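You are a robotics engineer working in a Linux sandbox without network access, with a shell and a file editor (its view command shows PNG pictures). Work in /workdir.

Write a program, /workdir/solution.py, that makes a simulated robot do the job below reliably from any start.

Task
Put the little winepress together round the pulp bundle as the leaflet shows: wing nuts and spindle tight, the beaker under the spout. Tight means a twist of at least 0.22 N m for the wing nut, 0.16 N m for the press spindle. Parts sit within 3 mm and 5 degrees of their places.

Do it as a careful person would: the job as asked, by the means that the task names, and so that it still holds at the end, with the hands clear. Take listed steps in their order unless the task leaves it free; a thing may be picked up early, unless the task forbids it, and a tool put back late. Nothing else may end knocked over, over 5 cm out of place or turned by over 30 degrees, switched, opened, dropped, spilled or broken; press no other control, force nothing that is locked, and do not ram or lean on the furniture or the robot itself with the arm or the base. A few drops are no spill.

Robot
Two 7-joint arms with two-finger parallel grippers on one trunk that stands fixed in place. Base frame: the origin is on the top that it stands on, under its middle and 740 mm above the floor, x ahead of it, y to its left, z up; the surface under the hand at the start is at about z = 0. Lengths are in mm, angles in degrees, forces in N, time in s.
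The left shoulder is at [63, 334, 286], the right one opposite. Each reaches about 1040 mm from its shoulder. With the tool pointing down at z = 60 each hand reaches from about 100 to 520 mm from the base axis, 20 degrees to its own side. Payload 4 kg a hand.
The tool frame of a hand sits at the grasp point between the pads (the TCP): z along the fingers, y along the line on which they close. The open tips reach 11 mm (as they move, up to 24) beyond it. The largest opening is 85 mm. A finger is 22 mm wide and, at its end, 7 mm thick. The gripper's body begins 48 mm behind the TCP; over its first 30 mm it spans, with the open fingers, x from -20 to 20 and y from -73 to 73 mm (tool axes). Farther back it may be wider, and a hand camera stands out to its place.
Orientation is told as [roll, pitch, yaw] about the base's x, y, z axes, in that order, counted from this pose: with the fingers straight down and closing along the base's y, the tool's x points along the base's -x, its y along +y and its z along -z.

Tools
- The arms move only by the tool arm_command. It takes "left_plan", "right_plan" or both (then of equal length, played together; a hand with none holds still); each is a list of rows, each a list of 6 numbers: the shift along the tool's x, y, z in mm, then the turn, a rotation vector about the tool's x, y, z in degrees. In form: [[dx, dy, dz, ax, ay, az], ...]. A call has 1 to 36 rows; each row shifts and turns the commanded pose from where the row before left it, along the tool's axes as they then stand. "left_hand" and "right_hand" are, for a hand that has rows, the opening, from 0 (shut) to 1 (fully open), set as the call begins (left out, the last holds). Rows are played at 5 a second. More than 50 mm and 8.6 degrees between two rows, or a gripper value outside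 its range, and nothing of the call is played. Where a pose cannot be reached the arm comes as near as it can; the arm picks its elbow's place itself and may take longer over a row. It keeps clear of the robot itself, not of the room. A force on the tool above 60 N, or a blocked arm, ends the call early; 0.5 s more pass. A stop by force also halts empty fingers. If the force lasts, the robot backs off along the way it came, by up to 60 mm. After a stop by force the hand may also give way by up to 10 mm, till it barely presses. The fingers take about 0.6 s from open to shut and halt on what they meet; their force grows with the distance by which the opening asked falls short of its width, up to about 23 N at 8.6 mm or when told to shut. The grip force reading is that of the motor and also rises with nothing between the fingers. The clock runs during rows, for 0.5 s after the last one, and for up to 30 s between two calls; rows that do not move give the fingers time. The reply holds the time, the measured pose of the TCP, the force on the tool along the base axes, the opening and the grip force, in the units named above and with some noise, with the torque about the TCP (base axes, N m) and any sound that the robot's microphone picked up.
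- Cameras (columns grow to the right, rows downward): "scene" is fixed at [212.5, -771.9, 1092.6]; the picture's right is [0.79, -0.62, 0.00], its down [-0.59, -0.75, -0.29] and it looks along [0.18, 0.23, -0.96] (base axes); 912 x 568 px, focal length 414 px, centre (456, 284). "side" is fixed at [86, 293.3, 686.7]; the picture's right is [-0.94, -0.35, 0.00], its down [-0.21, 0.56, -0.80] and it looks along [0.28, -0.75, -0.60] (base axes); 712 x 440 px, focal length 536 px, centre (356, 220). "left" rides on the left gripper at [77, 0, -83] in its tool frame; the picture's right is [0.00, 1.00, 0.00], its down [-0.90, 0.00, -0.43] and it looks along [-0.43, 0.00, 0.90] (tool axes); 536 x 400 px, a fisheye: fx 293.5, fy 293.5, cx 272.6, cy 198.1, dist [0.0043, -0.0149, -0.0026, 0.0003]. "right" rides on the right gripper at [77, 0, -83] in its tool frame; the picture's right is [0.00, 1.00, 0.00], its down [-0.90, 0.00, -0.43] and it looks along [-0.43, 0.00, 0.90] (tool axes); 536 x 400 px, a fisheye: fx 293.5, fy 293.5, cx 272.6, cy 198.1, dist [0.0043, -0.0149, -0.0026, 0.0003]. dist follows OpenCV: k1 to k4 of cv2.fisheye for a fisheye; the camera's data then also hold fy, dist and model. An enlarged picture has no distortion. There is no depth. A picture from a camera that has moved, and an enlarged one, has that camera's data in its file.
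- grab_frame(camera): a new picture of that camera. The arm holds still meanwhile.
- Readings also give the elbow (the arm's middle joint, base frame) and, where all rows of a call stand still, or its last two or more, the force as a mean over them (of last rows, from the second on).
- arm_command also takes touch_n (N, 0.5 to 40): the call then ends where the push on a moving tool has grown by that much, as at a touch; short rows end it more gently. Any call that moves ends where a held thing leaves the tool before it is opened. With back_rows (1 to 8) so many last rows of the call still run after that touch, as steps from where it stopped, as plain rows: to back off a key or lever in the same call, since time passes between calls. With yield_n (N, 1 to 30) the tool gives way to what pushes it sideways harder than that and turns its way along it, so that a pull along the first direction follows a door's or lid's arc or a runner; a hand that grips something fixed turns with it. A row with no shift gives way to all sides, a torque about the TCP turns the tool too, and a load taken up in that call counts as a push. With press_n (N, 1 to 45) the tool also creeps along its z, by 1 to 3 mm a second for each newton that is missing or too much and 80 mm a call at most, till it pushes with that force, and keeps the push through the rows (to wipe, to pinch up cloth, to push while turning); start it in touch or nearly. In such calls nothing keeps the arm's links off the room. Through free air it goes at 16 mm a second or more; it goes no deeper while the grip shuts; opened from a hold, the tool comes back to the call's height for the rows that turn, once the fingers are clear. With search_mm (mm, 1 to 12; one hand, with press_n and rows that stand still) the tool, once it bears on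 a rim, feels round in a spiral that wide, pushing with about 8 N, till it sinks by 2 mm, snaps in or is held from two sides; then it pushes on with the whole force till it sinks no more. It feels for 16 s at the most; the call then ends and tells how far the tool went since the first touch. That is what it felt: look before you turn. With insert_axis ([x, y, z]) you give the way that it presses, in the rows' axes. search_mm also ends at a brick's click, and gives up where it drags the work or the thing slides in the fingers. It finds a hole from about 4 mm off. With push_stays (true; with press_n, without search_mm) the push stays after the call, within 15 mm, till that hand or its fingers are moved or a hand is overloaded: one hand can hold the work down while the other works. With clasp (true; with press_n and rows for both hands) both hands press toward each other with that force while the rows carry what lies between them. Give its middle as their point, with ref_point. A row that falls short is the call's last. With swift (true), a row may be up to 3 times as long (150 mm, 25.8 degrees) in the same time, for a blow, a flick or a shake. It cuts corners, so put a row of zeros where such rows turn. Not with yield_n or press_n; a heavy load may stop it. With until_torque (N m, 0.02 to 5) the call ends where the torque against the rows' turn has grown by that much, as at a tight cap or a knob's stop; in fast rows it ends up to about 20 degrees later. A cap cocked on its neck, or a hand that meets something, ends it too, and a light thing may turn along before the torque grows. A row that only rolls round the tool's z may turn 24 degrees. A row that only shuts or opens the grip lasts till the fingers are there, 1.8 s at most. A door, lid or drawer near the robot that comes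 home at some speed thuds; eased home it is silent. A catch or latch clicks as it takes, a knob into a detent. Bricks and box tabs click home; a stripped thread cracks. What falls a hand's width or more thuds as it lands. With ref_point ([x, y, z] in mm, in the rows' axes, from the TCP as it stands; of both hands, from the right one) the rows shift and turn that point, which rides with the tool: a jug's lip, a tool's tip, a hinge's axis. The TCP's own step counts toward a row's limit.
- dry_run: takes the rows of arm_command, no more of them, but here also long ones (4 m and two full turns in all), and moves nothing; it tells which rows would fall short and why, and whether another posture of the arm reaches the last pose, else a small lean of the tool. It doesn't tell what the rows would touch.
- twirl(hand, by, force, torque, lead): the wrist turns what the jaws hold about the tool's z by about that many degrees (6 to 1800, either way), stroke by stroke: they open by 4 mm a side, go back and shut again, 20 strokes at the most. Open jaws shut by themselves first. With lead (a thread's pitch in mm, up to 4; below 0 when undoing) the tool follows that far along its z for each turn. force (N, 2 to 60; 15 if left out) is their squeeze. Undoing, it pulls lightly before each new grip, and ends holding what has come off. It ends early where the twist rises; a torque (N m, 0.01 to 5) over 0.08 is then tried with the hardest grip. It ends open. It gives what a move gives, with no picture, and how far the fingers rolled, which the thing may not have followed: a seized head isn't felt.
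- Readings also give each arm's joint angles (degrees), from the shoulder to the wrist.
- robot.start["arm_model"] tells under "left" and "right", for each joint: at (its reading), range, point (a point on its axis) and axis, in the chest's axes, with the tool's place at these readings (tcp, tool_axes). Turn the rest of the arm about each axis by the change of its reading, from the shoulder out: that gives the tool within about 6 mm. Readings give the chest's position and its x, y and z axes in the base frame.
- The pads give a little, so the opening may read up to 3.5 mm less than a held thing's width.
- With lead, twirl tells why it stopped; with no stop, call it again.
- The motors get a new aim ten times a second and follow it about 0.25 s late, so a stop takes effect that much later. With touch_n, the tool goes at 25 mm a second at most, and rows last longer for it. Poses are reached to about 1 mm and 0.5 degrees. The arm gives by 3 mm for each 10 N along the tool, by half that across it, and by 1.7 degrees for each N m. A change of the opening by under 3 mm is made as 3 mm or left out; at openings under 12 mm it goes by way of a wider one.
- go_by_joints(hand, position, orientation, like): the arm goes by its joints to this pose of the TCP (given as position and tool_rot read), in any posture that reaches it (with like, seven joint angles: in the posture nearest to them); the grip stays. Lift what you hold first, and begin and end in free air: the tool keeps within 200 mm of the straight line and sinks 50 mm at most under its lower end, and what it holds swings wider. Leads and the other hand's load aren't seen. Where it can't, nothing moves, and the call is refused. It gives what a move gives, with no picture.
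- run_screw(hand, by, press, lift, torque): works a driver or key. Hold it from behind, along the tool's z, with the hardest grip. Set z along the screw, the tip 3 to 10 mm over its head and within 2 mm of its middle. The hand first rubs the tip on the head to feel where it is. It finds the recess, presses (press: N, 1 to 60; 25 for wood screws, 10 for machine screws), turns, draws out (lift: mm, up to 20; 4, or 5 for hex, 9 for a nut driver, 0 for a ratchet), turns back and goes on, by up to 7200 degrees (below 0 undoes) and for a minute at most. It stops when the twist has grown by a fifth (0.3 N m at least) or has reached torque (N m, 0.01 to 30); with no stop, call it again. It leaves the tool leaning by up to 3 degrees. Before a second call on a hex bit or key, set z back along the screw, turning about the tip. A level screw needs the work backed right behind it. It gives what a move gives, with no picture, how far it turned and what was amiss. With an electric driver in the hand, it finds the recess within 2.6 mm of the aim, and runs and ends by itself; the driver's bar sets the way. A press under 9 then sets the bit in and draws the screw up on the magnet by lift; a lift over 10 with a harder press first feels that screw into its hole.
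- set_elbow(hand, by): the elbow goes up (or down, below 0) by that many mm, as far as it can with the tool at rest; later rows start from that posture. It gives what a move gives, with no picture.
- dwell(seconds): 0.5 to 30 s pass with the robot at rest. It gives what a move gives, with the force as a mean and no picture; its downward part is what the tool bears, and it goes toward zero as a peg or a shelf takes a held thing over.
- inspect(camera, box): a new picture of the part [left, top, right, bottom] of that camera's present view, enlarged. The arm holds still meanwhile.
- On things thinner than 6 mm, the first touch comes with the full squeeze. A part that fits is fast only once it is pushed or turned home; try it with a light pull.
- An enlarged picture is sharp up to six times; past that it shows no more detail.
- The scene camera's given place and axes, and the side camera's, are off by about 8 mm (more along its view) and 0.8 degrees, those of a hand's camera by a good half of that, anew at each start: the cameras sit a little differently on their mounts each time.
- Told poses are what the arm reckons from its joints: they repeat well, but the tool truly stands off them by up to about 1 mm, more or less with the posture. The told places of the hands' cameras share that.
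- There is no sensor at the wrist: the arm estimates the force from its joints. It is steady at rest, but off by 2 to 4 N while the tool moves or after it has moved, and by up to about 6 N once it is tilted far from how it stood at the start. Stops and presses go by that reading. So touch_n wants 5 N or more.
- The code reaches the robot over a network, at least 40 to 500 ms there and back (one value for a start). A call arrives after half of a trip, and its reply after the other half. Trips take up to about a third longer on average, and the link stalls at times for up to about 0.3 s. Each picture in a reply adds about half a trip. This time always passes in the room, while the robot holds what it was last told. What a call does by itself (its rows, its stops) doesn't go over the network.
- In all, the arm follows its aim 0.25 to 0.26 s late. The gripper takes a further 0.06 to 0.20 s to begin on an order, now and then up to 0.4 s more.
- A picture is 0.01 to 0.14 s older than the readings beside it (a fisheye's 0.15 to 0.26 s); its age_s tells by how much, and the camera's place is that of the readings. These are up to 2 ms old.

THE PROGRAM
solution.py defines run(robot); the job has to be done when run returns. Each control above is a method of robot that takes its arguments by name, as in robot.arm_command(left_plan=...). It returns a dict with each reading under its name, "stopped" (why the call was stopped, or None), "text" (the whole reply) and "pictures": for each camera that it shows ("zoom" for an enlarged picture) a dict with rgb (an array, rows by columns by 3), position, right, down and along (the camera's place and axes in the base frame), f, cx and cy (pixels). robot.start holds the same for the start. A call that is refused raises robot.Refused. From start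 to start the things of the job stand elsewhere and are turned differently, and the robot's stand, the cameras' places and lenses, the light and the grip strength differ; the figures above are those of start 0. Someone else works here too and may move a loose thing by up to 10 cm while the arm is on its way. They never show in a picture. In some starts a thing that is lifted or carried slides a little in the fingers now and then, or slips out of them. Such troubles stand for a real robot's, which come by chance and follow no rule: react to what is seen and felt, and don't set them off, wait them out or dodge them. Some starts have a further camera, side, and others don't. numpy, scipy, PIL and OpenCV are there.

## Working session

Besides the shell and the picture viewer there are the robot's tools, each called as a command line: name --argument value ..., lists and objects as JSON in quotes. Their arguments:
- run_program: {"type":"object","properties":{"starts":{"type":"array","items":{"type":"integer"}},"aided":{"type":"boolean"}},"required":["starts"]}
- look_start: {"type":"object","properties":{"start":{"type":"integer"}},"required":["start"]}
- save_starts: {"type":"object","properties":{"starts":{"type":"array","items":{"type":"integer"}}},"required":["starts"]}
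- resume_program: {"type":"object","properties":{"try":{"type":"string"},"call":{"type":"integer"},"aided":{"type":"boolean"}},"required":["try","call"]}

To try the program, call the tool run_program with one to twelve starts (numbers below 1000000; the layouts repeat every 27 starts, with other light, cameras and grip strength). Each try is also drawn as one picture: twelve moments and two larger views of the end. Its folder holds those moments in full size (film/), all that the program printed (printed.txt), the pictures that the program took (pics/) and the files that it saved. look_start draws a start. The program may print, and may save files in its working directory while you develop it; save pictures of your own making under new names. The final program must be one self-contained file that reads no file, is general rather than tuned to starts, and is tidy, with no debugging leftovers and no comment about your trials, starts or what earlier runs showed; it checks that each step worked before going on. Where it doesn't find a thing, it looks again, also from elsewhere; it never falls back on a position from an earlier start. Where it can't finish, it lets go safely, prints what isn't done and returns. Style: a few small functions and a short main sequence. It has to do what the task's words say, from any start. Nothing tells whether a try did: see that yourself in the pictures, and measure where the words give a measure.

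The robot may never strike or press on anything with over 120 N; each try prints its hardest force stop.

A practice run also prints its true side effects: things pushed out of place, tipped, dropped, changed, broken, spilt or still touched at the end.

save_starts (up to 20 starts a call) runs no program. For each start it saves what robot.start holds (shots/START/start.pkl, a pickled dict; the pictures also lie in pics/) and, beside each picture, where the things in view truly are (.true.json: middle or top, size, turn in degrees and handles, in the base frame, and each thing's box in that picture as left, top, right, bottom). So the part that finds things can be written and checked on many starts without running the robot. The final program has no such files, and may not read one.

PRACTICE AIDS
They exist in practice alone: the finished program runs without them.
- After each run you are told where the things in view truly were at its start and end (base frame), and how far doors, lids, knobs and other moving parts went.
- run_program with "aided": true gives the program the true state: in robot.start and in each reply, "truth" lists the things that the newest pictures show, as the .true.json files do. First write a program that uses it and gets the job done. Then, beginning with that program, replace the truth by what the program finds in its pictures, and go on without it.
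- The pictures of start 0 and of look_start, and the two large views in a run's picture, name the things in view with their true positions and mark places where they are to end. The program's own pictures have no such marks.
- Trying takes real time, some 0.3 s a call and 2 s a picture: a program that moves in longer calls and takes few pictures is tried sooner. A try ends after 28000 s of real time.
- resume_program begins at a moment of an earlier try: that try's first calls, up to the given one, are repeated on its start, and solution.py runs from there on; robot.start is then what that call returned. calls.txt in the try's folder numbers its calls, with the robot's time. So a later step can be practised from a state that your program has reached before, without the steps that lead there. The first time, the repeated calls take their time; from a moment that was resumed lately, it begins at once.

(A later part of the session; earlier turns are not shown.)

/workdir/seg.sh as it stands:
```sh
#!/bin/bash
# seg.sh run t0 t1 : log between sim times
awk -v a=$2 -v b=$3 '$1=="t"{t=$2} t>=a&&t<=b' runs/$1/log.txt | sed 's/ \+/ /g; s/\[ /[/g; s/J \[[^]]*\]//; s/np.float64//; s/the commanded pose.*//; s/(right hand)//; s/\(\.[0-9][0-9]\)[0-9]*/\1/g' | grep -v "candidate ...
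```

```bash
cd /workdir; ./seg.sh 050_start214 570 1400 170 | grep -v "^ *$" | head -170; cat runs/050_start214/printed.txt | tail
```

```text
 t 571.0 6 [505.5 -299. 278.6 0.7 -1.5 179.9] err [-0.3 -0. -0.8 0. -0. 0.1] F [1.5, -0.9, -0.6] Tz 0.05 w 31.9  
 t 572.4 1 {'right_hand': 1.0} [505.6 -299.1 278.1 0.7 -1.5 179.9] err [-0.1 0.1 -0.3 0. -0. 0.1] F [1.5, -1.1, -0.5] Tz 0.04 w 85.3  
locate nut 0.51 [504.9 -298.8 198.4 -0.3 0.2 -179.3] moved [0.5 0.4 -0.1 -0.4 0.1 0.2] fit136
press 0.46 moved [0. 0.4 -0.4 -0. 0. 0.1] fit137
offset nut [-0.7 -1.1 0. ] 0.3 0.4
STATE nut0 t 572.4
grip nut direct 0.28 [321.9 -612.7 25.2 -0. -5. 108.9] 18.8
 t 576.3 12 {'right_hand': 1.0} [320.8 -612.3 80. -0.1 -5. 108.9] err [-0.7 1. 0.2 0.1 -0. -0.1] F [1.2, -0.3, 0.0] Tz 0.11 w 85.3  
locate nut 0.52 [321.3 -609.1 -0.1 0.4 0.7 108.1] moved [2.5 -0.6 2.3 0.8 0.9 -0.8] fit138
 t 577.7 3 [322.1 -610. 82.3 -0.1 -4.9 108.1] err [-0.5 0.6 0.4 0.2 0.1 -0.1] F [0.4, 0.0, -0.3] Tz 0.08 w 85.3  
locate nut 0.55 [321.2 -609.7 0. -0.2 1.1 108.5] moved [-0.5 0.3 0.1 -0.7 0.5 0.4] fit139
 t 579.1 3 [321.5 -611.5 83.6 -0.1 -4.9 108.1] err [0.2 0.9 -0.7 0.3 0.2 0.3] F [0.5, 1.2, -0.5] Tz 0.04 w 85.3  
 t 580.3 1 {'right_hand': 0.37} [321.6 -610.6 82.9 0.2 -4.9 108.5] err [-0.5 0.5 0.1 -0. 0.2 -0.1] F [-0.2, 0.8, -0.2] Tz 0.05 w 31.5  
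 t 583.3 8 {'touch_n': 10} [321.6 -611. 27.8 0.3 -4.9 108.4] err [-0.2 0.6 0.1 -0.1 0.2 -0. ] F [-0.5, 0.1, 1.2] Tz 0.1 w 31.5  
 t 584.5 1 {'right_hand': 0.0} [321.7 -611. 27.8 0.3 -4.9 108.5] err [-0.1 0.5 0.1 -0.1 0.2 -0.1] F [-0.4, 0.1, 1.2] Tz 0.12 w 18.9  
 t 586.6 8 [321.4 -611.1 78. 0.3 -4.9 108.5] err [-0.2 0.8 -0.1 -0.1 0.2 -0.1] F [1.2, 1.1, -0.4] Tz -0.01 w 18.9  
hold nut 0.52 moved [-0.2 0.1 -0.4 0. -0.5 0.1] fit140
 t 591.2 18 [256.6 -299.1 249.2 0.3 -5.3 -164.7] err [-0.5 -0.3 1. 0.3 0.2 0.3] F [2.0, 0.1, -1.6] Tz 0.03 w 18.9  
hold nut 0.49 moved [-0.2 0. 0.2 -0.2 0.4 -0.1] fit141
press 0.59 moved [0.7 1.2 2. 0. 0. -0.1] fit142
 t 592.5 2 [258.1 -297.5 252.7 0.7 -6.1 -164.4] err [-0.6 -0.6 0.6 0. -0. 0.1] F [0.1, -0.2, -1.9] Tz 0.06 w 18.9  
 t 594.5 5 {'touch_n': 8} [258.8 -297.3 229.2 0.7 -6. -164.4] err [-0.5 -0.5 -6. 0. 0.1 0.1] F [0.9, 0.1, 0.0] Tz 0.18 w 18.9  stopped in row 5 : the force on the tool ch
put short by [0.4 -0.2 -1.9 -0.3 -0.1 -0.2] 1.9
 t 599.8 1 {'press_n': 8, 'insert_axis': [0.10, -0.01, 0.99], 'search_mm': 6} [257.2 -298.2 222.6 0.6 -5.6 -164.5] err [-0.9 -0.3 6.8 0.1 0.5 0.2] F [0.6, 0.2, 1.9] Tz 0.
FEEL stopped in row 1 : it sank and bears again, or is held from two sides; 
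put short by [-0.6 0.2 4.8 -0.2 0.3 -0.1] -4.7
 t 600.8 1 {'right_hand': 0.37} [257.2 -298.2 222.6 0.6 -5.6 -164.5] err [0. 0. 0. -0. -0. -0.] F [0.7, 0.3, 1.4] Tz 0.07 w 31.9  
 t 602.5 6 [256.7 -298.3 277.6 0.6 -5.5 -164.5] err [-0.5 -0.1 0. 0. 0.1 0. ] F [0.5, 0.7, 0.1] Tz -0.02 w 31.9  
 t 603.9 1 {'right_hand': 1.0} [256.8 -298.3 277.4 0.6 -5.6 -164.5] err [-0.4 -0. 0.2 -0. -0. -0. ] F [0.5, 0.7, 0.1] Tz -0.02 w 85.3  
locate nut 0.42 [255.5 -298.6 192.5 0.5 1.8 -165.2] moved [0.6 -0.2 -7.3 0.4 1.7 -0.6] fit143
press 0.46 moved [-0.8 0.2 -0.7 0. 0. -0. ] fit144
offset nut [3.4 0.8 0. ] -6.6 1.8
TROUBLE the nut sits badly
grip nut direct 0.06 [256.4 -298.3 220. 0. -5. -165.2] 18.8
 t 605.9 3 {'right_hand': 1.0} [256.8 -298.3 274.9 0.1 -5.1 -164.9] err [0.4 0.1 0.1 -0.1 -0.1 -0.3] F [0.6, 1.1, 0.9] Tz 0.08 w 85.3  
locate nut 0.45 [253.9 -298.9 190.2 0.6 1. -164.6] moved [1.7 -0.1 -2.2 0.2 -0.8 0.6] fit145
 t 607.4 3 [254.6 -298.4 272.2 0.1 -4.7 -164.9] err [0.2 -0. 0.7 -0.2 0.2 -0.1] F [0.8, 0.9, 1.8] Tz 0.08 w 85.3  
locate nut 0.46 [254.2 -298.9 190.3 0.3 1.6 -164.6] moved [-0.3 0.1 0.1 -0.3 0.6 0. ] fit146
 t 608.8 3 [254.6 -298.2 273.2 -0.4 -5.2 -164.9] err [-0.3 -0.5 0.4 0.2 -0. 0.2] F [0.4, 0.8, 0.8] Tz 0.09 w 85.3  
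 t 610.2 1 {'right_hand': 0.37} [254.6 -298.2 273.2 -0.4 -5.2 -164.9] err [-0.3 -0.5 0.4 0.2 -0. 0.2] F [0.5, 0.9, 0.9] Tz 0.09 w 31.5  
 t 613.2 8 {'touch_n': 10} [254.7 -298.3 218.6 -0.4 -5.2 -164.9] err [-0.2 -0.4 -0.1 0.2 -0. 0.2] F [-0.3, 0.1, 2.8] Tz 0.09 w 31.5  
 t 614.3 1 {'right_hand': 0.0} [254.8 -298.5 218.6 -0.4 -5.2 -164.9] err [-0.2 -0.2 -0.1 0.2 -0. 0.2] F [0.5, -0.7, 2.9] Tz 0.07 w 18.9  
 t 616.4 8 [254.6 -298.1 265.1 -0.4 -5. -164.9] err [0. -0.6 3.4 0.2 0.2 0.2] F [0.4, -0.1, -0.5] Tz 0.05 w 0.0  stopped in row 8 : the held thing left the tool; 
SEARCH nut
 t 617.6 3 [254.6 -297.9 379.8 -0.3 -4.8 -164.9] err [0.1 -0.2 0.2 -0.1 0.2 -0. ] F [0.2, -0.4, -1.6] Tz 0.03 w 0.0  
 t 623.2 0 joints [250.1 -0.3 400.1 0.1 -0.1 149.8] err [-0.2 -0.6 -0.1 -0.1 -0.1 0.2] F [0.0, 0.5, 0.3] Tz -0.02 w 0.0  
 t 625.3 4 {'right_hand': 1.0} [250.1 -0.7 400.1 -0.1 15. 150. ] err [0. -0.2 -0.1 0.1 0. -0. ] F [-0.7, -1.0, 0.8] Tz 0.13 w 85.3  
 t 627.4 6 {'right_hand': 1.0} [378.8 -123.4 399.9 0.1 14.9 123. ] err [0.3 0.1 0.2 -0.1 -0.1 0. ] F [0.5, 0.0, -0.6] Tz -0.07 w 85.3  
 t 629.4 6 {'right_hand': 1.0} [437.9 -290.4 400.4 0.2 14.9 96. ] err [0.2 0. -0.3 -0.2 -0.1 0. ] F [-0.2, 0.1, 1.2] Tz 0.05 w 85.3  
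 t 631.5 6 {'right_hand': 1.0} [414.5 -466.4 400.1 -0.2 15. 69. ] err [0.3 0.2 -0. 0.2 -0. 0. ] F [0.1, 0.4, 1.4] Tz -0.03 w 85.3  
 t 633.8 6 {'right_hand': 1.0} [314. -612.9 399.6 0.2 15. 41.9] err [0.4 -0.2 0.5 -0.2 -0. 0.1] F [0.8, 0.4, -0.6] Tz -0.07 w 85.3  
 t 636.0 6 {'right_hand': 1.0} [157.7 -697. 400.1 0.2 14.9 15.2] err [0.6 0.2 0.1 -0.1 -0.1 -0.2] F [1.7, 0.5, 0.2] Tz 0.12 w 85.3  
found nut [257.8 -298.4 196.6 0.1 -1. 13.2]
 t 652.1 16 {'right_hand': 1.0} [266.5 -313. 306.7 0.3 -10. 119.9] err [-0.3 -0.5 -0.3 -0.3 0. 0.1] F [1.6, -1.2, 0.4] Tz 0.11 w 85.3  
SCAN nut 0.48 [0.4] [254.8 -296.6 194.3 1.5 0.1 12.7] fit147
TROUBLE the nut has slipped out
grip nut direct 1.27 [255.9 -296.5 221.8 -0. -5. -167.3] 18.8
 t 655.9 11 {'right_hand': 1.0} [255.6 -296.5 276.7 0. -5.1 -167.4] err [-0.3 -0.1 0.2 0. -0.1 0.1] F [1.8, 0.1, 1.4] Tz 0.09 w 85.3  
locate nut 0.48 [254.5 -298.3 195.6 -0.9 -0.1 -167.4] moved [0.7 1.6 1.3 0.6 0.1 -0.1] fit148
 t 657.4 3 [256.2 -298.3 278.5 0. -5.1 -167.5] err [0.3 0.2 -0.2 0. -0.2 0.2] F [0.8, 0.2, 1.0] Tz 0.05 w 85.3  
locate nut 0.47 [254.4 -298.5 195.4 -0.4 1. -167.5] moved [0.1 0.2 -0.2 0.5 1. -0.1] fit149
 t 658.8 3 [255.1 -298.6 277.3 0. -5.1 -167.5] err [-0.1 0.5 0.3 0. -0.3 0.2] F [1.6, -0.2, 1.5] Tz 0.03 w 85.3  
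 t 660.0 1 {'right_hand': 0.37} [254.9 -298.6 277.1 -0.1 -4.7 -167.5] err [-0.3 0.4 0.6 0.1 0.1 0.2] F [1.0, 0.0, 1.1] Tz 0.04 w 32.3  
 t 662.9 8 {'touch_n': 10} [254.6 -298.7 222.7 -0.1 -4.7 -167.5] err [-0.6 0.5 -0. 0.1 0.1 0.2] F [0.5, -0.5, 2.1] Tz 0.09 w 32.3  
 t 664.2 1 {'right_hand': 0.0} [255.7 -298.6 222.9 0. -4.6 -167.5] err [0.5 0.6 -0.3 0. 0.2 0.2] F [1.9, -1.3, 2.0] Tz 0.09 w 18.9  
 t 666.2 8 [254.6 -298.3 265.2 -0.1 -4.5 -167.5] err [0.1 0.1 7.4 0.1 0.3 0.2] F [-0.7, 0.4, -0.2] Tz 0.04 w 0.0  stopped in row 8 : the held thing left the tool; 
SEARCH nut
 t 667.5 3 [254.3 -297.8 380.4 -0.1 -4.2 -167.5] err [-0.2 -0.6 -0.4 0. 0.3 -0. ] F [0.4, -0.1, -0.7] Tz 0.19 w 0.0  
 t 672.6 0 joints [250.3 -0.7 400.1 0. 0.2 150.2] err [0.2 -0.3 -0.1 0. 0.2 -0.2] F [1.1, -0.1, 0.8] Tz -0.06 w 0.0  
 t 674.9 4 {'right_hand': 1.0} [250.4 -0.9 399.8 0.1 14.7 150. ] err [0.3 -0.2 0.3 -0.1 -0.3 -0. ] F [0.1, -2.0, 2.0] Tz 0.02 w 85.3  
 t 677.0 6 {'right_hand': 1.0} [378.7 -123.5 400.3 0.2 14.9 123. ] err [0.4 0.3 -0.2 -0.2 -0.1 0. ] F [1.8, -0.7, 0.8] Tz -0.06 w 85.3  
 t 679.3 6 {'right_hand': 1.0} [437.9 -290.5 399.6 0.2 15.1 96.2] err [0.1 0. 0.5 -0.1 0.1 -0.2] F [1.1, 0.2, 0.6] Tz 0.05 w 85.3  
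 t 681.4 6 {'right_hand': 1.0} [414.5 -466.3 400.5 0. 15. 68.9] err [0.4 0.2 -0.4 -0. -0. 0.1] F [0.8, 0.9, 0.0] Tz -0.08 w 85.3  
 t 683.5 6 {'right_hand': 1.0} [314.1 -612.4 400. 0. 15. 42.1] err [0.1 0.2 0. 0. -0. -0.1] F [2.0, 0.2, 0.6] Tz 0.09 w 85.3  
 t 685.6 6 {'right_hand': 1.0} [158. -696.8 400.4 0.1 14.9 14.8] err [0.4 0.3 -0.3 -0.1 -0.1 0.2] F [0.9, 0.0, 1.1] Tz 0.07 w 85.3  
found nut [257.7 -298.9 195. -0.5 -1.8 13.1]
 t 701.4 16 {'right_hand': 1.0} [265.9 -313.8 304.7 0. -10. 119.9] err [-0.1 0. 0.1 0. 0. 0.1] F [0.9, 0.0, 0.7] Tz 0.05 w 85.3  
SCAN nut 0.47 [0.4] [254.4 -296.2 193.6 2.2 -0.4 12.3] fit150
TROUBLE the nut has slipped out
grip nut direct 2.27 [255.5 -296.2 221.1 0. -5. -167.7] 18.8
 t 705.4 11 {'right_hand': 1.0} [254.9 -296.1 276. -0.1 -4.9 -167.7] err [-0.5 -0.3 0.2 0.1 0.1 0. ] F [0.9, -0.5, 1.4] Tz 0.06 w 85.3  
locate nut 0.48 [254.4 -298.3 195.1 -0.8 0.8 -167.7] moved [0.5 2. 1.6 1.4 0.4 -0. ] fit151
 t 706.8 3 [255.9 -298.6 277.7 -0.1 -4.9 -167.8] err [-0.1 0.2 0. 0.2 0.2 0.1] F [0.3, 0.0, 0.3] Tz 0.02 w 85.3  
locate nut 0.48 [254.2 -298.3 195.2 -0.6 0.3 -167.9] moved [0.2 -0.1 0.1 0.3 -0.5 -0.2] fit152
 t 708.2 3 [255.4 -298. 277.5 0.2 -5.2 -167.9] err [0. 0.1 0.3 0. 0. 0.1] F [0.1, 0.0, 0.6] Tz 0.0 w 85.3  
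 t 709.4 1 {'right_hand': 0.37} [255.4 -297.9 277.5 0.2 -5.2 -167.8] err [0. 0. 0.3 -0. 0. -0. ] F [0.1, 0.1, 0.7] Tz 0.0 w 31.5  
 t 712.4 8 {'touch_n': 10} [255.2 -298. 222.1 0.2 -5.3 -167.9] err [-0.2 0.1 0.7 0. -0.1 0.1] F [-0.1, -2.0, 2.4] Tz 0.03 w 31.5  
 t 713.6 1 {'right_hand': 0.0} [255.4 -298.2 223.5 0.2 -5.2 -167.9] err [-0.1 0.3 -0.8 0. 0. 0.1] F [-0.3, -2.6, 2.2] Tz 0.01 w 18.9  
 t 715.4 8 [255.6 -298.3 258. 0.2 -5. -167.9] err [1.4 0.4 14.7 0. 0.2 0.1] F [0.2, -0.6, -0.2] Tz 0.01 w 0.0  stopped in row 8 : the held thing left the tool; 
SEARCH nut
 t 719.5 13 {'right_hand': 1.0} [249.5 -0.4 399.7 0. 15. 150.2] err [-0.8 -0.2 0.1 0.1 0. -0.2] F [0.3, -0.7, 0.3] Tz 0.07 w 85.3  
 t 721.5 6 {'right_hand': 1.0} [378.8 -123.1 400.1 0.2 15. 123.2] err [0.1 -0.1 -0.1 -0.1 0. -0.2] F [0.8, 0.6, 0.8] Tz -0.16 w 85.3  
 t 723.8 6 {'right_hand': 1.0} [438. -290.8 399.7 0.1 15.1 95.9] err [0.5 -0. 0.5 -0.1 0.1 0.1] F [1.6, 0.6, -0.2] Tz 0.04 w 85.3  
 t 726.0 6 {'right_hand': 1.0} [414.4 -466.5 399.9 0.1 15.1 69.1] err [0.4 0.2 0.2 -0.1 0.1 -0.1] F [1.0, -0.1, 1.1] Tz 0.02 w 85.3  
 t 728.1 6 {'right_hand': 1.0} [313.9 -612.4 400. 0.2 15.1 41.8] err [0.2 0.2 0. -0.2 0.1 0.2] F [2.2, -0.1, 0.6] Tz 0.09 w 85.3  
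 t 730.3 6 {'right_hand': 1.0} [157.9 -697.1 399.7 0.3 14.8 15.1] err [0.4 0.1 0.4 -0.3 -0.2 -0.1] F [1.4, 0.0, 1.4] Tz 0.07 w 85.3  
found nut [258.5 -297.9 196.1 -0.9 -1.9 16.2]
 t 745.5 16 {'right_hand': 1.0} [266.5 -313.2 305.9 0.2 -10.2 119.9] err [0.1 0.4 0. -0.2 -0.2 0.1] F [0.5, -1.0, 0.3] Tz 0.08 w 85.3  
SCAN nut 0.46 [0.4] [254.5 -295.8 194.3 2.1 -0.5 13.1] fit153
TROUBLE the nut has slipped out
grip nut direct 2.97 [252.2 -296.6 222.5 0. 10. -166.8] 18.8
 t 749.5 12 {'right_hand': 1.0} [252.3 -296.5 277.5 -0.1 10.2 -166.9] err [0.1 -0.1 0.1 0.1 0.2 0.1] F [1.3, -0.6, -0.6] Tz -0.04 w 85.3  
locate nut 0.51 [254.3 -298.3 194.7 -0.3 0.9 -167.3] moved [0.7 2.3 0.5 1.8 0.3 -0.4] fit154
 t 751.0 3 [251.6 -298.8 278.2 -0.1 9.7 -167. ] err [-0.2 -0.2 -0.2 0.2 -0.1 -0.2] F [0.8, -0.4, -0.8] Tz -0.04 w 85.3  
locate nut 0.49 [254.3 -298. 194.7 -0.5 1. -166.8] moved [-0. -0.2 -0.1 -0.2 0.1 0.5] fit155
 t 752.4 3 [252.3 -298.3 278.1 0.2 10.1 -166.9] err [0.3 -0.4 -0.4 0. 0. -0.1] F [0.6, -0.8, -0.2] Tz -0.07 w 85.3  
 t 754.0 1 {'right_hand': 0.37} [252.3 -298.3 278. 0.2 10.1 -166.9] err [0.2 -0.4 -0.3 0. 0. -0.1] F [0.7, -1.0, -0.2] Tz -0.06 w 31.9  
 t 757.0 8 {'touch_n': 10} [252.1 -298.2 222.7 0.2 10. -166.9] err [-0. -0.6 0. 0. -0.1 -0.1] F [-0.3, 0.8, 1.6] Tz 0.11 w 31.9  
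 t 758.1 1 {'right_hand': 0.0} [252.3 -298.8 222.8 0.3 10. -166.9] err [0.1 0.1 -0.1 -0.1 -0.1 -0.1] F [-0.1, 1.0, 1.2] Tz 0.05 w 18.9  
 t 760.1 8 [251.8 -298.5 262.4 0.2 10.2 -167. ] err [-2.2 -0.4 10.1 -0. 0.1 0. ] F [0.7, -0.4, -0.1] Tz 0.03 w 0.0  stopped in row 8 : the held thing left the tool; 
SEARCH nut
 t 764.9 16 {'right_hand': 1.0} [249.9 -0.6 399.8 -0.3 15. 149.8] err [-0.3 -0.2 0.1 0.2 -0. 0.2] F [1.3, -1.5, 0.9] Tz 0.19 w 84.8  
 t 767.0 6 {'right_hand': 1.0} [378.8 -123.7 399.6 -0.1 15.1 123. ] err [0.5 0.3 0.5 0.1 0.1 0. ] F [0.5, -0.3, -0.4] Tz -0.05 w 84.8  
 t 769.2 6 {'right_hand': 1.0} [437.7 -290.6 399.6 -0.1 14.9 96. ] err [0.1 0.2 0.4 0.1 -0.1 0. ] F [0.4, 0.0, 1.3] Tz 0.01 w 84.8  
 t 772.1 6 {'right_hand': 1.0} [415.6 -465.9 400.1 0.2 14.9 69. ] err [-0.5 -0.7 -0.2 -0.2 -0.1 -0. ] F [0.9, 0.1, 0.9] Tz -0.03 w 84.8  
 t 774.2 6 {'right_hand': 1.0} [314.7 -612.3 399.8 0.1 15. 42.1] err [-0.4 -0.2 0.1 -0.1 -0. -0.1] F [1.3, -0.9, 0.7] Tz -0.04 w 84.8  
 t 776.3 6 {'right_hand': 1.0} [158.7 -696.4 399.5 0.1 15. 15.2] err [-0.6 0.5 0.3 -0. -0. -0.2] F [0.6, -0.6, 0.3] Tz -0.01 w 84.8  
found nut [257.6 -298.4 195.3 -0.1 -1.8 14.7]
 t 791.2 16 {'right_hand': 1.0} [266. -312.7 305.3 -0.2 -10. 120.1] err [-0.6 -0.4 0. 0.2 -0. -0.1] F [0.2, -0.1, -0.2] Tz 0.04 w 84.8  
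SCAN nut 0.48 [0.4] [254.6 -296. 194.3 1.8 -0.7 13.9] fit156
TROUBLE the nut has slipped out
grip nut direct 3.28 [255.7 -296. 221.8 0. -5. -166. ] 18.8
 t 796.0 12 {'right_hand': 1.0} [256. -296.1 276.5 -0.1 -5. -166. ] err [0.3 0.2 0.3 0.1 -0. -0. ] F [0.8, -0.4, 0.8] Tz 0.07 w 84.8  
locate nut 0.48 [254. -297.9 195.3 -0.9 0.7 -165.7] moved [1.1 1.6 1.1 0.9 -0.1 0.3] fit157
 t 797.5 3 [254.7 -297.8 278. -0.1 -5. -166. ] err [0. 0.1 0.1 0.2 -0. 0.2] F [0.7, 0.2, -0.2] Tz 0.02 w 84.8  
locate nut 0.48 [253.9 -298.1 195.1 0.2 0.9 -164.9] moved [0.2 0.1 -0.2 1.1 0.3 0.9] fit158
 t 798.9 3 [254.8 -297.7 277.9 0.2 -5. -164.7] err [0. 0. -0.1 0. 0. 0. ] F [0.3, -0.2, -0.8] Tz 0.06 w 84.8  
 t 800.1 1 {'right_hand': 0.37} [254.8 -297.7 277.9 0.2 -5. -164.7] err [0. 0. -0.1 0. 0. 0. ] F [0.3, 0.0, -0.7] Tz 0.07 w 32.3  
 t 803.0 8 {'touch_n': 10} [254.9 -298. 222.7 0.2 -5.1 -164.7] err [0.1 0.4 0.1 0. -0.1 0. ] F [-0.5, -0.5, 0.8] Tz 0.14 w 32.3  
 t 804.2 1 {'right_hand': 0.0} [255.1 -298.2 222.9 0.2 -5. -164.7] err [0.2 0.6 -0.1 0. 0. 0. ] F [-0.2, -1.6, 0.7] Tz 0.14 w 18.9  
 t 806.2 8 [254.4 -297.7 266. 0.2 -4.8 -164.7] err [0.3 -0.1 6.8 0. 0.2 0. ] F [0.1, 0.9, -2.2] Tz 0.01 w 0.0  stopped in row 8 : the held thing left the tool; 
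SEARCH nut
 t 807.5 3 [254. -297.8 380.3 0.2 -4.7 -164.7] err [-0.5 -0. -0.3 0. 0.1 0. ] F [-0.1, 0.5, -1.3] Tz -0.02 w 0.0  
 t 812.9 0 joints [250.2 -0.9 399.8 0.1 0. 150. ] err [0.2 -0.1 0.2 -0.1 0. -0. ] F [0.9, -0.2, 0.2] Tz 0.02 w 0.0  
 t 815.0 4 {'right_hand': 1.0} [249.9 -1. 400. -0.2 15. 149.9] err [-0. 0.1 -0. 0.2 0. 0.1] F [0.8, 0.6, 0.7] Tz 0.04 w 85.3  
 t 817.2 6 {'right_hand': 1.0} [378.6 -123.1 400.5 -0.1 15. 123.2] err [0.1 0.2 -0.5 0.2 -0. -0.2] F [0.4, 0.1, -0.5] Tz 0.05 w 85.3  
 t 819.5 6 {'right_hand': 1.0} [437.6 -290.4 399.7 -0.1 14.8 95.9] err [-0. 0.3 0.3 0.1 -0.2 0.1] F [0.4, 1.6, 0.4] Tz 0.05 w 85.3  
 t 821.6 6 {'right_hand': 1.0} [414.5 -466.4 399.8 0.1 15.2 69. ] err [0.3 0.2 0.3 -0.1 0.2 0. ] F [2.3, -0.4, 1.1] Tz -0.18 w 85.3  
 t 824.5 6 {'right_hand': 1.0} [315. -612.1 400. 0.1 14.8 42. ] err [-0.7 -0.2 -0.2 -0.1 -0.2 0. ] F [-0.1, -0.3, 0.8] Tz 0.12 w 85.3  
 t 826.6 6 {'right_hand': 1.0} [157.7 -696.6 399.9 0.1 15.1 14.8] err [0.5 0.6 0.3 -0.1 0.1 0.2] F [1.4, 0.8, 0.7] Tz -0.01 w 85.3  
found nut [257.5 -298.4 195.5 -0.7 -1.5 16.3]
 t 843.9 16 {'right_hand': 1.0} [266.3 -313. 305.2 0.2 -9.9 120.1] err [-0.1 -0.5 0.2 -0.2 0.1 -0.1] F [0.3, 0.2, 0.3] Tz 0.11 w 85.3  
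SCAN nut 0.48 [0.4] [254.5 -295.9 194.2 1.7 -0.4 14.8] fit159
TROUBLE the nut has slipped out
grip nut direct 3.97 [252.2 -296.7 222.5 0. 10. -165.2] 18.8
 t 849.1 12 {'right_hand': 1.0} [251.9 -296.6 277.7 0. 9.9 -165.3] err [-0.3 -0.2 -0.3 -0. -0.1 0.1] F [-0.3, 0.3, -0.3] Tz 0.04 w 85.3  
locate nut 0.5 [254. -297.8 194.6 -0.7 1. -165. ] moved [0.9 1.8 0.4 1. 0.6 0.2] fit160
 t 850.5 3 [251.4 -298.5 277.7 0. 9.9 -165.3] err [-0.6 -0.3 -0.3 -0.1 -0.2 0.4] F [0.0, 1.1, -0.5] Tz 0.02 w 85.3  
locate nut 0.51 [253.9 -298. 194.6 0. 1. -165.9] moved [0.2 0.1 -0. 0.8 0.1 -0.9] fit161
 t 851.9 3 [252.1 -298.1 277.4 0. 10.2 -165.7] err [0. -0.6 0.2 -0. -0. 0.1] F [-0.2, 0.0, -0.4] Tz 0.06 w 85.3  
 t 853.1 1 {'right_hand': 0.37} [252.1 -298.1 277.4 0. 10.2 -165.7] err [0. -0.6 0.2 -0. -0. 0.1] F [-0.2, 0.1, -0.3] Tz 0.06 w 31.5  
 t 856.1 8 {'touch_n': 10} [252.3 -298.7 223. 0. 10.2 -165.7] err [0.1 0.1 -0.4 -0. -0. 0.1] F [-0.5, 0.7, -0.1] Tz 0.11 w 31.5  
 t 857.3 1 {'right_hand': 0.0} [252.3 -298.8 223.2 0. 10.2 -165.7] err [0.1 0.2 -0.6 -0. -0. 0.1] F [-0.1, 0.2, 0.1] Tz 0.11 w 18.9  
 t 859.2 8 [252. -298.7 261.5 -0.1 10.3 -165.7] err [-2.3 -0. 10.9 0.1 0.1 0.1] F [0.5, 0.4, -1.3] Tz -0.05 w 0.0  stopped in row 8 : the held thing left the tool; 
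SEARCH nut
 t 864.5 16 {'right_hand': 1.0} [250. -1.4 400.1 0.1 15. 150.1] err [0.2 0.4 -0.1 -0.1 -0. -0.1] F [0.7, -0.4, -0.4] Tz -0.13 w 85.3  
 t 867.4 6 {'right_hand': 1.0} [378.5 -122.8 400.5 0.1 15. 123.3] err [-0.1 0. -0.5 -0. -0. -0.3] F [0.2, -0.3, 0.2] Tz 0.04 w 85.3  
 t 869.5 6 {'right_hand': 1.0} [437.8 -290.8 400.4 0.1 15.2 95.9] err [0.6 0.2 -0.3 -0.1 0.2 0.1] F [0.0, -0.2, 0.4] Tz 0.02 w 85.3  
 t 871.6 6 {'right_hand': 1.0} [414.8 -466.6 400.2 0. 14.8 68.9] err [0.4 -0.2 -0.1 -0. -0.2 0.1] F [0.2, 1.0, -0.1] Tz 0.09 w 85.3  
 t 873.8 6 {'right_hand': 1.0} [314.5 -612.5 400. -0. 15.1 42. ] err [-0.1 -0.2 -0. 0. 0.1 0. ] F [0.8, -0.4, -0.1] Tz 0.13 w 85.3  
 t 875.9 6 {'right_hand': 1.0} [157.8 -696.3 400.1 -0.1 14.9 15. ] err [0.4 0.8 -0. 0.1 -0.1 -0. ] F [1.1, -0.2, -0.1] Tz 0.16 w 85.3  
found nut [257.2 -298.3 195.3 -0.5 -1.9 15.9]
 t 891.7 16 {'right_hand': 1.0} [265.3 -313.6 305.2 0. -9.8 119.8] err [0.1 0.3 -0.1 0. 0.2 0.2] F [0.9, 0.8, -0.2] Tz 0.13 w 85.3  
SCAN nut 0.48 [0.4] [254.4 -295.9 194.5 1.9 -0.8 14.3] fit162
TROUBLE the nut has slipped out
grip nut direct 4.28 [255.4 -295.9 222.1 0. -5. -165.6] 18.8
 t 896.0 12 {'right_hand': 1.0} [256.1 -295.1 277.1 0. -4.9 -165.5] err [0.8 -0.6 -0.1 -0. 0.1 -0.1] F [-0.1, -0.1, 1.3] Tz 0.15 w 85.3  
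locate nut 0.49 [253.6 -298.1 195.2 -0.7 0. -165.5] moved [1.3 1.9 0.8 1.2 -0.8 0.2] fit163
 t 897.4 3 [254.6 -298.4 278.3 -0.1 -4.8 -165.6] err [0.6 -0.2 -0.6 0.1 0.3 -0. ] F [-0.4, 0.7, -0.5] Tz 0.09 w 85.3  
locate nut 0.5 [253.6 -298. 195.1 -0.2 0.5 -165. ] moved [-0. -0.1 -0.1 0.5 0.5 0.4] fit164
Stopped: dev cap on searches. Not done: wing nuts, tightening the wing nuts, spindle, tightening the spindle, beaker
```

View /workdir/runs/050_start214/film.png

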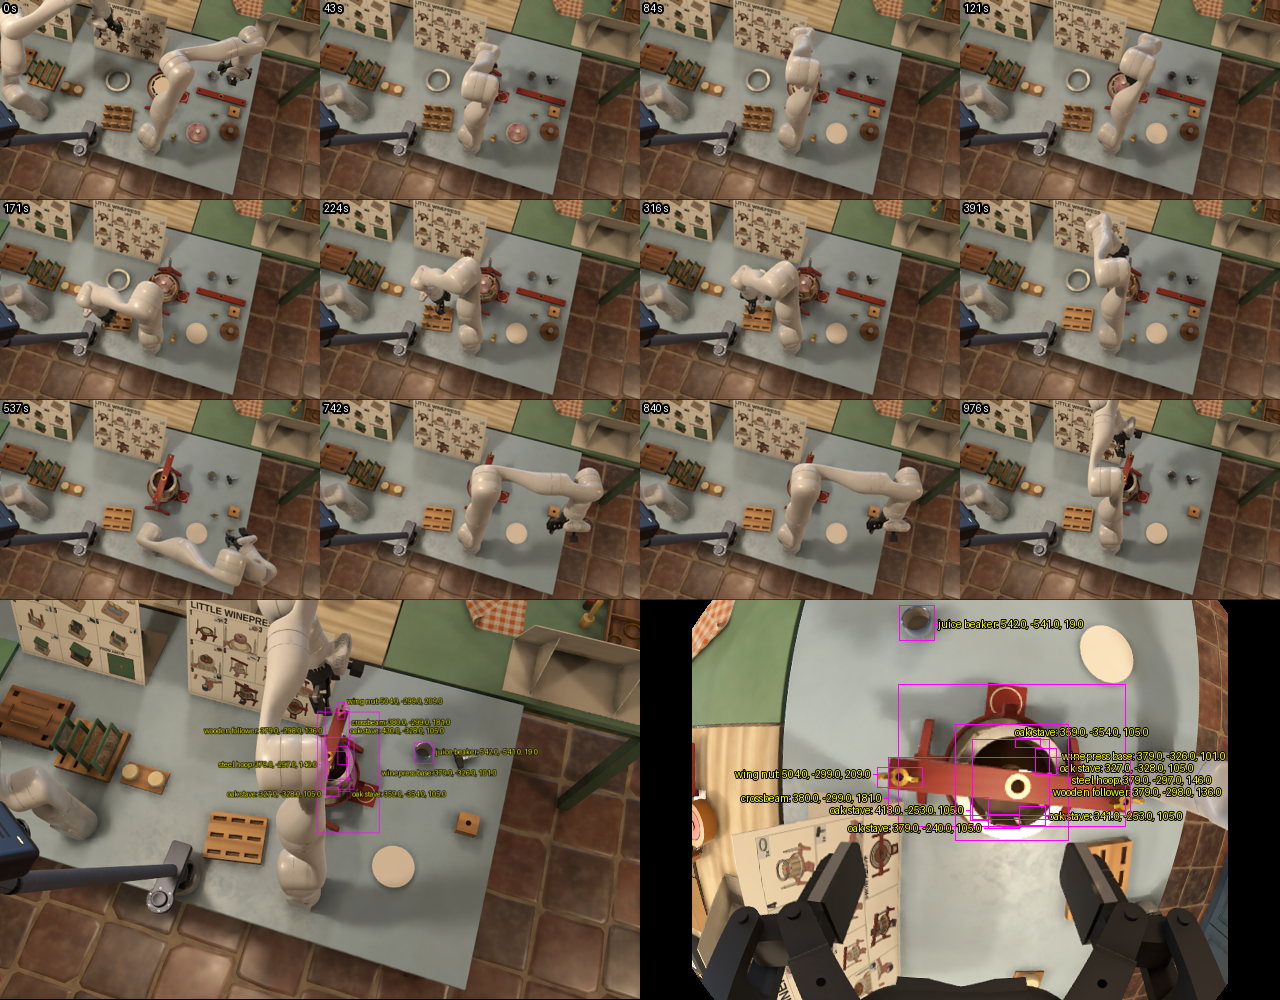

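```bash
cd /workdir; cat src/60_work.py
```

```text
# ---------------------------------------------------------------- picking and placing

def hover(bench, part, grip):
    """Go above a part, for the grip like that one which suits it as it is now seen. Returns that grip, if any."""
    kind, X = part.kind, raised(part.X, grip.job.drop / 2 * (part.X[2, 3] > 100))  # the hoop, but no stave with it
    poses = [T for T, width in grips(kind, kind.pinches + kind.weak, X)
             if width == grip.width and norm(gap(grip.T, T)[3:]) < 20]
    if not poses:
        return None
    T = min(poses, key=lambda T: norm(gap(grip.T, T) * (0.2, 0.2, 0.2, 1, 1, 1)))
    bench.hand.move(bench.hand.toward(bench.aside(X) @ raised(T, HOVER)), wait=2)
    return grip._replace(T=T)


def drag(bench, part):
    """Draw a part on the table into the open, with the shut fingertips pressed on its top."""
    hand, room = bench.hand, Room(bench.things(part))
    T, shift = plan_drag(bench, part, room)
    log('DRAG', show(T @ DOWN), shift[:2, 3])  #dev
    bench.travel(raised(T, HOVER), 0)
    if hand.move(raised(T, -8), 10, touch_n=6):
        hand.press(line(hand.aim, shift @ hand.aim, 6))
        part.X = shift @ part.X
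    hand.move(raised(hand.aim, HOVER), 20)
    hand.grip(85)


def approach(bench, part, job):
    """Hover over a part until two looks agree on its place. Returns the grip for it."""
    for _ in range(3):
        grip = plan(bench, part, job)
        if grip is None:
            break
        part.tried.append(grip.T)
        bench.travel(bench.aside(part.X) @ raised(grip.T, HOVER), 85)
        for look in range(4):
            before, seen = part.centre, bench.sight(part, 2 if look else 4)
            shift = norm(part.centre[:2] - before[:2])
            grip = seen and shift < 10 and hover(bench, part, grip)
            if not grip:
                break
            if look and shift < 2.5:
                return grip
    if bench.seek(part) < 25 and part.centre[2] < 40:
        drag(bench, part)
    raise Failed(f'the {part.kind.name} cannot be gripped where it lies')


def close_on(bench, part, grip):
    """From its hover, bring the fingers down round a part and shut them. If they miss it, they go back."""
    hand, aside = bench.hand, bench.aside(part.X)
    hand.grip(grip.width + CLEARANCE)
    hand.play(through(way_out(inv(aside) @ raised(hand.aim, -HOVER), aside, 15, HOVER)[::-1], 10), touch_n=10)
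    caught = hand.at[2, 3] < grip.T[2, 3] + 5 and abs(hand.grip(0) - grip.width) < 4
    if not caught:
        bench.let_go(part, grip.width + CLEARANCE)
    return caught


def pick(bench, part, grip):
    """From its hover, take hold of a part, lift it, and see that it has come along as it should."""
    hand, aside = bench.hand, bench.aside(part.X)
    if not close_on(bench, part, grip):
        if len(part.tried) % 3 == 0:  # what was taken for it may be something else
            bench.search(part)
        raise Failed(f'the fingers missed the {part.kind.name}')
    bench.held, bench.hold, bench.pinched = part, inv(hand.at) @ part.X, hand.width
    if part.X[2, 3] < 20:
        part.homes.append(part.X)
    slowly = through(way_out(hand.aim, aside, 4, 20), 5)
    hand.play([*slowly, *line(slowly[-1], raised(slowly[-1], max(30, np.ptp(part.skin[:, 2]) - 8)), 20)])
    bench.check_grip()
    if not bench.check_hold(bench.look(placed(hand.at @ bench.hold, part.kind.shape.skin))):
        raise Failed(f'the {part.kind.name} is not held as it should be')


def lower(hand, end, job, aside):
    """Bring the hand down to end, feeling for the way in if need be. Returns whether it has got there."""
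    T = hand.toward(end)
    corners = way_out(T, aside, 4, job.rise)[:0:-1]
    if hand.move(corners[0], wait=1):
        return False
    hand.play(through([*corners, raised(T, -5 - job.drop)], 10), touch_n=8)
    touch, home = raised(hand.aim, 2), hand.at[2, 3] < end[2, 3] + job.sure
    log('put', 'short by', gap(end, hand.at), round(hand.at[2, 3] - end[2, 3], 1))  #dev
    for _ in range(3):  # the crossbeam may find one stud at a time
        if home or aside[:2, 3].any() or not hand.feel():
            break
        home = hand.at[2, 3] < end[2, 3] + job.depth
    if hand.at[2, 3] < touch[2, 3] - 4: log('put', 'short by', gap(end, hand.at), round(hand.at[2, 3] - end[2, 3], 1))  #dev
    if home and norm((hand.at - end)[:2, 3]) < 8:
        return True
    hand.play(through([hand.aim, touch, aside @ raised(T, touch[2, 3] - T[2, 3]), corners[0]], 10))
    return False


def line_up(bench, job, seat):
    """Hover over a seat of a job until a look finds the held part right above it."""
    def above():
        X = job.release(bench, seat)
        return bench.aside(X) @ raised(X, job.rise) @ inv(bench.hold)

    kind = bench.held.kind
    for _ in range(3):
        bench.travel(above())
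        bench.check_grip()
        places = bench.hand.at @ bench.hold, job.frame(bench) @ seat
        view = bench.look(np.vstack([placed(X, kind.shape.skin) for X in places]))
        if not (bench.check_hold(view) or job.on_table):
            break
        seen = job.on_table or bench.check_stand(bench.base, view) or bench.check_stand(bench.base, bench.look())
        if not seen and bench.search(bench.base) < 8:
            raise Failed('the press does not show clearly')
        if norm(gap(bench.hand.at, above())) < 8:
            return
    raise Failed(f'the {kind.name} has slid in the fingers')


def put(bench, job, seat):
    """Lower the held part onto a seat of a job and let go."""
    part = bench.held
    for _ in range(2):
        line_up(bench, job, seat)
        X = job.frame(bench) @ seat
        if lower(bench.hand, job.release(bench, seat) @ inv(bench.hold), job, bench.aside(X)):
            bench.let_go(part, 85 if job.wobbles else bench.pinched + CLEARANCE)
            part.X = X
            return
    raise Failed(f'the {part.kind.name} does not go into its place')


def set_aside(bench):
    """Put the held part down, back where it came from if that can be done."""
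    hand, part = bench.hand, bench.held
    room = Room(bench.things(part))
    for stop in (Job(part.homes[-1:], 35, 10, on_table=True), *stops(bench, part, room)):
        with suppress(Failed):
            if bench.held and len(stop.seats):
                bench.check_grip()
                cost, seat = easiest_seat(bench, stop, bench.hold, bench.pinched, room)
                if cost < np.inf:
                    put(bench, stop, seat)
    if bench.held:
        hand.move(raised(hand.aim, 20 - hand.aim[2, 3]), 20, touch_n=6)
        bench.let_go(part, bench.pinched + CLEARANCE)


def offset(bench, part, seat, within):
    """How far to the side of its seat on the press a part is seen; infinite unless it is upright and down."""
    view = bench.look(np.vstack([part.skin, placed(bench.base.X, circle(70, 70))]))
    if bench.locate(part, view, 2, 1.5):
        bench.check_stand(bench.base, view, part)
        shift, ray = part.centre - part.kind.centre(bench.base.X @ seat), part.centre - view.camera[:3, 3]
        log('offset', part.kind.name, shift - ray * shift[2] / min(ray[2], -0.6 * norm(ray)), shift[2].round(1), round(tilt(part.X), 1))  #dev
        if abs(shift[2]) < 4 and tilt(part.X) < 1.6 * within:
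            return shift[:2] - ray[:2] * shift[2] / min(ray[2], -0.6 * norm(ray))  # its distance shows least well
    return np.full(2, np.inf)


def nudge(bench, part, grip, beyond):
    """Take hold of a part that stands on the press below the hand, and slide it onto its seat and so far beyond."""
    hand, grip = bench.hand, hover(bench, part, grip._replace(T=bench.hand.aim))
    log('NUDGE', beyond)  #dev
    if not (grip and close_on(bench, part, grip)):
        return
    for _ in range(3):
        shift = offset(bench, part, grip.seat, grip.job.within) - beyond
        if not 1 < norm(shift) < 12:
            break
        before = hand.at
        hand.move(pose(*-shift) @ hand.aim, 2, wait=1)
        part.X = hand.at @ inv(before) @ part.X
    bench.let_go(part, grip.width + CLEARANCE)


def settle(bench, part, grip):
    """See that a part sits on its seat; one that stands loose there is nudged to its middle."""
    job, beyond = grip.job, np.zeros(2)
    shift = offset(bench, part, grip.seat, job.within)
    for near in (1.7, 2.1, 2.5) * job.loose:
        if near < norm(shift) < 12:
            nudge(bench, part, grip, beyond)
            shift = offset(bench, part, grip.seat, job.within)
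            beyond = -0.7 * shift.clip(-3, 3)  # it may creep back as it is let go
    if norm(shift) > job.within:
        raise Failed(f'the {part.kind.name} sits badly')
    part.done, part.seat = True, grip.seat


def install(bench, part, job):
    """Bring a part to one of the seats of a job and see that it sits there."""
    trouble = Failed(f'the {part.kind.name} cannot be brought upright')
    for _ in range(10):
        try:
            grip = approach(bench, part, job)
            pick(bench, part, grip)
            if grip.job is job:
                put(bench, job, grip.seat)
                return settle(bench, part, grip)
            cost, seat = easiest_seat(bench, grip.job, bench.hold, grip.width, Room(bench.things(part)))
            put(bench, grip.job, seat if cost < np.inf else grip.seat)
            bench.locate(part, bench.look(part.skin), 4)  # it may have rolled
            part.tried.clear()
        except Lost:
            raise
        except Failed as error:
            log('TROUBLE', error)  #dev
            trouble = error
            if bench.held:
                set_aside(bench)
    raise trouble


def fit_all(bench, name, every, **way):
    """Put each part of a kind on a free seat, turned by any multiple of every; one that fails gets a later turn."""
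    queue = sorted(bench.all(name), key=lambda part: norm(part.X[:2, 3] - SHOULDER[:2]))
    for part in queue:
        taken = [other.seat for other in bench.all(name) if other.done]
        free = [seat for seat in SEATS[name] if all(norm((seat - X)[:2, 3]) > 15 for X in taken)]
        try:
            install(bench, part, Job(np.concatenate([spun(seat, every) for seat in free]), **way))
            state(bench, name + str(len(taken)))  #dev
        except Failed:
            log('REQUEUE')  #dev
            if queue.count(part) > 1:
                raise
            queue.append(part)


# ---------------------------------------------------------------- tightening

TIGHT = 0.4  # N m; more than is asked, since the twist is read only roughly


def straddle(bench, part, tips, hub, wide):
    """Bring the open fingers down beside the hub of a nut or the spindle, their tips at that height."""
    def over_hub():
        return spun(pose(*part.X[:2, 3], tips + finger_reach(hub), bearing(part.X[:3, 0])), 180) @ DOWN

    hand = bench.hand
    bench.travel(raised(min(over_hub(), key=lambda T: abs(joints(T)[6] - 15)), HOVER), 85)
    if not bench.locate(part, bench.look(part.skin)):
        raise Failed(f'the {part.kind.name} does not show on the press')
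    T = min(over_hub(), key=lambda T: norm(gap(hand.aim, T)))
    hand.move(hand.toward(raised(T, HOVER)), wait=2, width=wide)
    if hand.move(raised(hand.aim, -HOVER), 10, touch_n=10) and hand.at[2, 3] > T[2, 3] + 3:
        bench.let_go(part, wide)
        raise Failed(f'the fingers do not get round the {part.kind.name}')


def screw_down(hand, hub, wide, pitch, travel):
    """Turn what is between the fingers, half a turn at a time. Returns whether it has come tight."""
    idle, height = [hand.twist], hand.aim[2, 3]
    for stroke in range(22):
        free = hand.at
        if abs(hand.grip(0) - hub) > 5:
            return False
        start, turn, nearly = hand.at, joints(hand.aim)[6] + 90, (stroke + 2.5) * pitch / 2 > travel
        stopped = hand.roll(turn, 7 if nearly else 12, pitch * turn / 360, until_torque=0.35)
        log('stroke', stroke, round(turn), hand.twist, bool(stopped))  #dev
        for _ in range(14 if stopped else 0):
            hand.roll(3.5, 2)
            log('prove', round(hand.twist - np.median(idle), 2), hand.width)  #dev
            if hand.twist - np.median(idle) > TIGHT:
                return True
        shift = ((start + hand.at) / 2 - free)[:2, 3]  # a hand that is off the axis is drawn round it
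        if turn > 150 and not stopped and 0.8 < norm(shift) < 6:
            log('recentre', shift)  #dev
            hand.move(pose(*shift) @ hand.aim)
        back = 180 if joints(hand.aim)[6] < -30 else 0
        hand.roll(-back, 18, hand.aim[2, 3] - height, wait=3, width=wide)
        idle.append(hand.twist)
    return False


def tighten(bench, name, tips, hub, pitch, travel):
    """Screw each part of a kind down by travel, until it is tight, and see that it has gone down."""
    for part in bench.all(name):
        wide, seat = 2 * part.kind.shape.skin[:, 0].max() + 14, raised(part.seat, -travel)
        for _ in range(3):
            straddle(bench, part, tips, hub, wide)
            tight = screw_down(bench.hand, hub, wide, pitch, travel)
            part.X = pose(*bench.hand.at[:2, 3], seat[2, 3], bearing(bench.hand.at[:3, 0]) + 25 * tight)
            bench.let_go(part, wide)
            if norm(offset(bench, part, seat, 4)) < 8 and tight:
                break
        else:
            raise Failed(f'the {name} does not come tight')
        state(bench, 'tight' + name + str(bench.all(name).index(part)))  #dev


# ---------------------------------------------------------------- the job

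def withdraw(bench):
    """Put down what the hand still holds, and take the hand clear."""
    if bench.held:
        set_aside(bench)
    with suppress(Failed):
        bench.travel(min(lookouts(False), key=lambda T: norm(gap(bench.hand.aim, T))), 85)


STEPS = (
    ('finding the parts', Bench.survey),
    ('bundle', partial(fit_all, name='bundle', every=15, rise=50, depth=10, loose=True)),
    ('staves', partial(fit_all, name='stave', every=180, rise=105, depth=7)),
    ('hoop', partial(fit_all, name='hoop', every=15, rise=38, depth=4, drop=6.5, loose=True)),
    ('follower', partial(fit_all, name='follower', every=15, rise=60, depth=12, loose=True)),
    ('crossbeam', partial(fit_all, name='beam', every=180, rise=45, depth=6)),
    ('wing nuts', partial(fit_all, name='nut', every=15, rise=25, depth=2.5, sure=0.8)),
    ('tightening the wing nuts', partial(tighten, name='nut', tips=193, hub=18.5, pitch=1.25, travel=7.5)),
    ('spindle', partial(fit_all, name='spindle', every=15, rise=45, depth=5.5, within=5, wobbles=True)),
    ('tightening the spindle', partial(tighten, name='spindle', tips=203, hub=21, pitch=1.75, travel=10.5)),
    ('beaker', partial(fit_all, name='beaker', every=15, rise=70, depth=6, loose=True)),
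)


def run(robot):
    _LOG[0] = None; _KEEP.clear()  #dev
    bench = Bench(robot)
    for number, (_, action) in enumerate(STEPS):
        try:
            action(bench)
            if number == 0: state(bench, 'survey')  #dev
        except (Failed, robot.Refused) as error:
            log('GAVE UP', error)  #dev
            print(f'Stopped: {error}. Not done:', ', '.join(name for name, _ in STEPS[number:]))
            break
    else:
        print('The winepress is together.')
    withdraw(bench)
```

```bash
cd /workdir; cd runs/050_start214; python3 ../../mont.py 430 3 fit136.jpg fit141.jpg fit143.jpg fit146.jpg fit147.jpg fit149.jpg fit152.jpg fit159.jpg fit164.jpg; cd ../..; ls my/m.png runs/050_start214/my 2>&1; cat mont.py; grep -h "offset nut\|^put short" -A0 runs/050_*/log.txt runs/047_*/log.txt | grep "offset nut" | awk '{print $(NF-1)}' | sort -n | tr '\n' ' '
```

```text
ls: cannot access 'runs/050_start214/my': No such file or directory
my/m.png
import sys, cv2, numpy as np
def mont(out, ims, cols, w=400):
    cs = []
    for im in ims:
        s = w / im.shape[1]; cs.append(cv2.resize(im, None, fx=s, fy=s, interpolation=cv2.INTER_AREA if s < 1 else cv2.INTER_CUBIC)[:, :w])
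    h = max(c.shape[0] for c in cs); cs = [np.pad(c, ((0, h - c.shape[0]), (0, w - c.shape[1]), (0, 0))) for c in cs]
    cs += [0 * cs[0]] * (-len(cs) % cols)
    cv2.imwrite(out, np.vstack([np.hstack(cs[i:i + cols]) for i in range(0, len(cs), cols)]))
if __name__ == '__main__':
    ims = []
    for f in sys.argv[3:]:
        im = cv2.imread(f); cv2.putText(im, f[-22:], (4, 14), 0, 0.45, (255, 255, 0), 1); ims.append(im)
    mont('my/m.png', ims, int(sys.argv[2]), int(sys.argv[1]))
-6.6 -2.8 -2.5 -2.2 -2.0 -2.0 -1.9 -1.9 -1.8 -1.6 -1.5 -1.5 -1.5 -1.5 -1.4 -1.4 -1.4 -1.3 -1.3 -1.3 -1.3 -1.3 -1.3 -1.3 -1.3 -1.2 -1.2 -1.1 -1.1 -1.1 -1.0 -1.0 -1.0 -1.0 -0.9 -0.9 -0.9 -0.9 -0.9 -0.9 -0.9 -0.8 -0.8 -0.8 -0.8 -0.7 -0.7 -0.7 -0.7 -0.7 -0.7 -0.6 -0.6 -0.6 -0.6 -0.5 -0.4 -0.4 -0.4 -0.3 -0.3 -0.3 -0.3 -0.3 -0.3 -0.1 -0.1 -0.1 -0.0 -0.0 -0.0 -0.0 -0.0 0.1 0.2 0.2 0.2 0.3 0.3 0.4 0.4 0.4 0.4 0.5 0.5 0.5 0.8 0.8 0.9 1.1 1.1 1.1 1.1 1.4 
```

```bash
cd /workdir; R=runs/050_start214; python3 mont.py 430 3 $R/fit136.jpg $R/fit141.jpg $R/fit143.jpg $R/fit146.jpg $R/fit147.jpg $R/fit149.jpg $R/fit152.jpg $R/fit159.jpg $R/fit164.jpg
```

```text
(no output)
```

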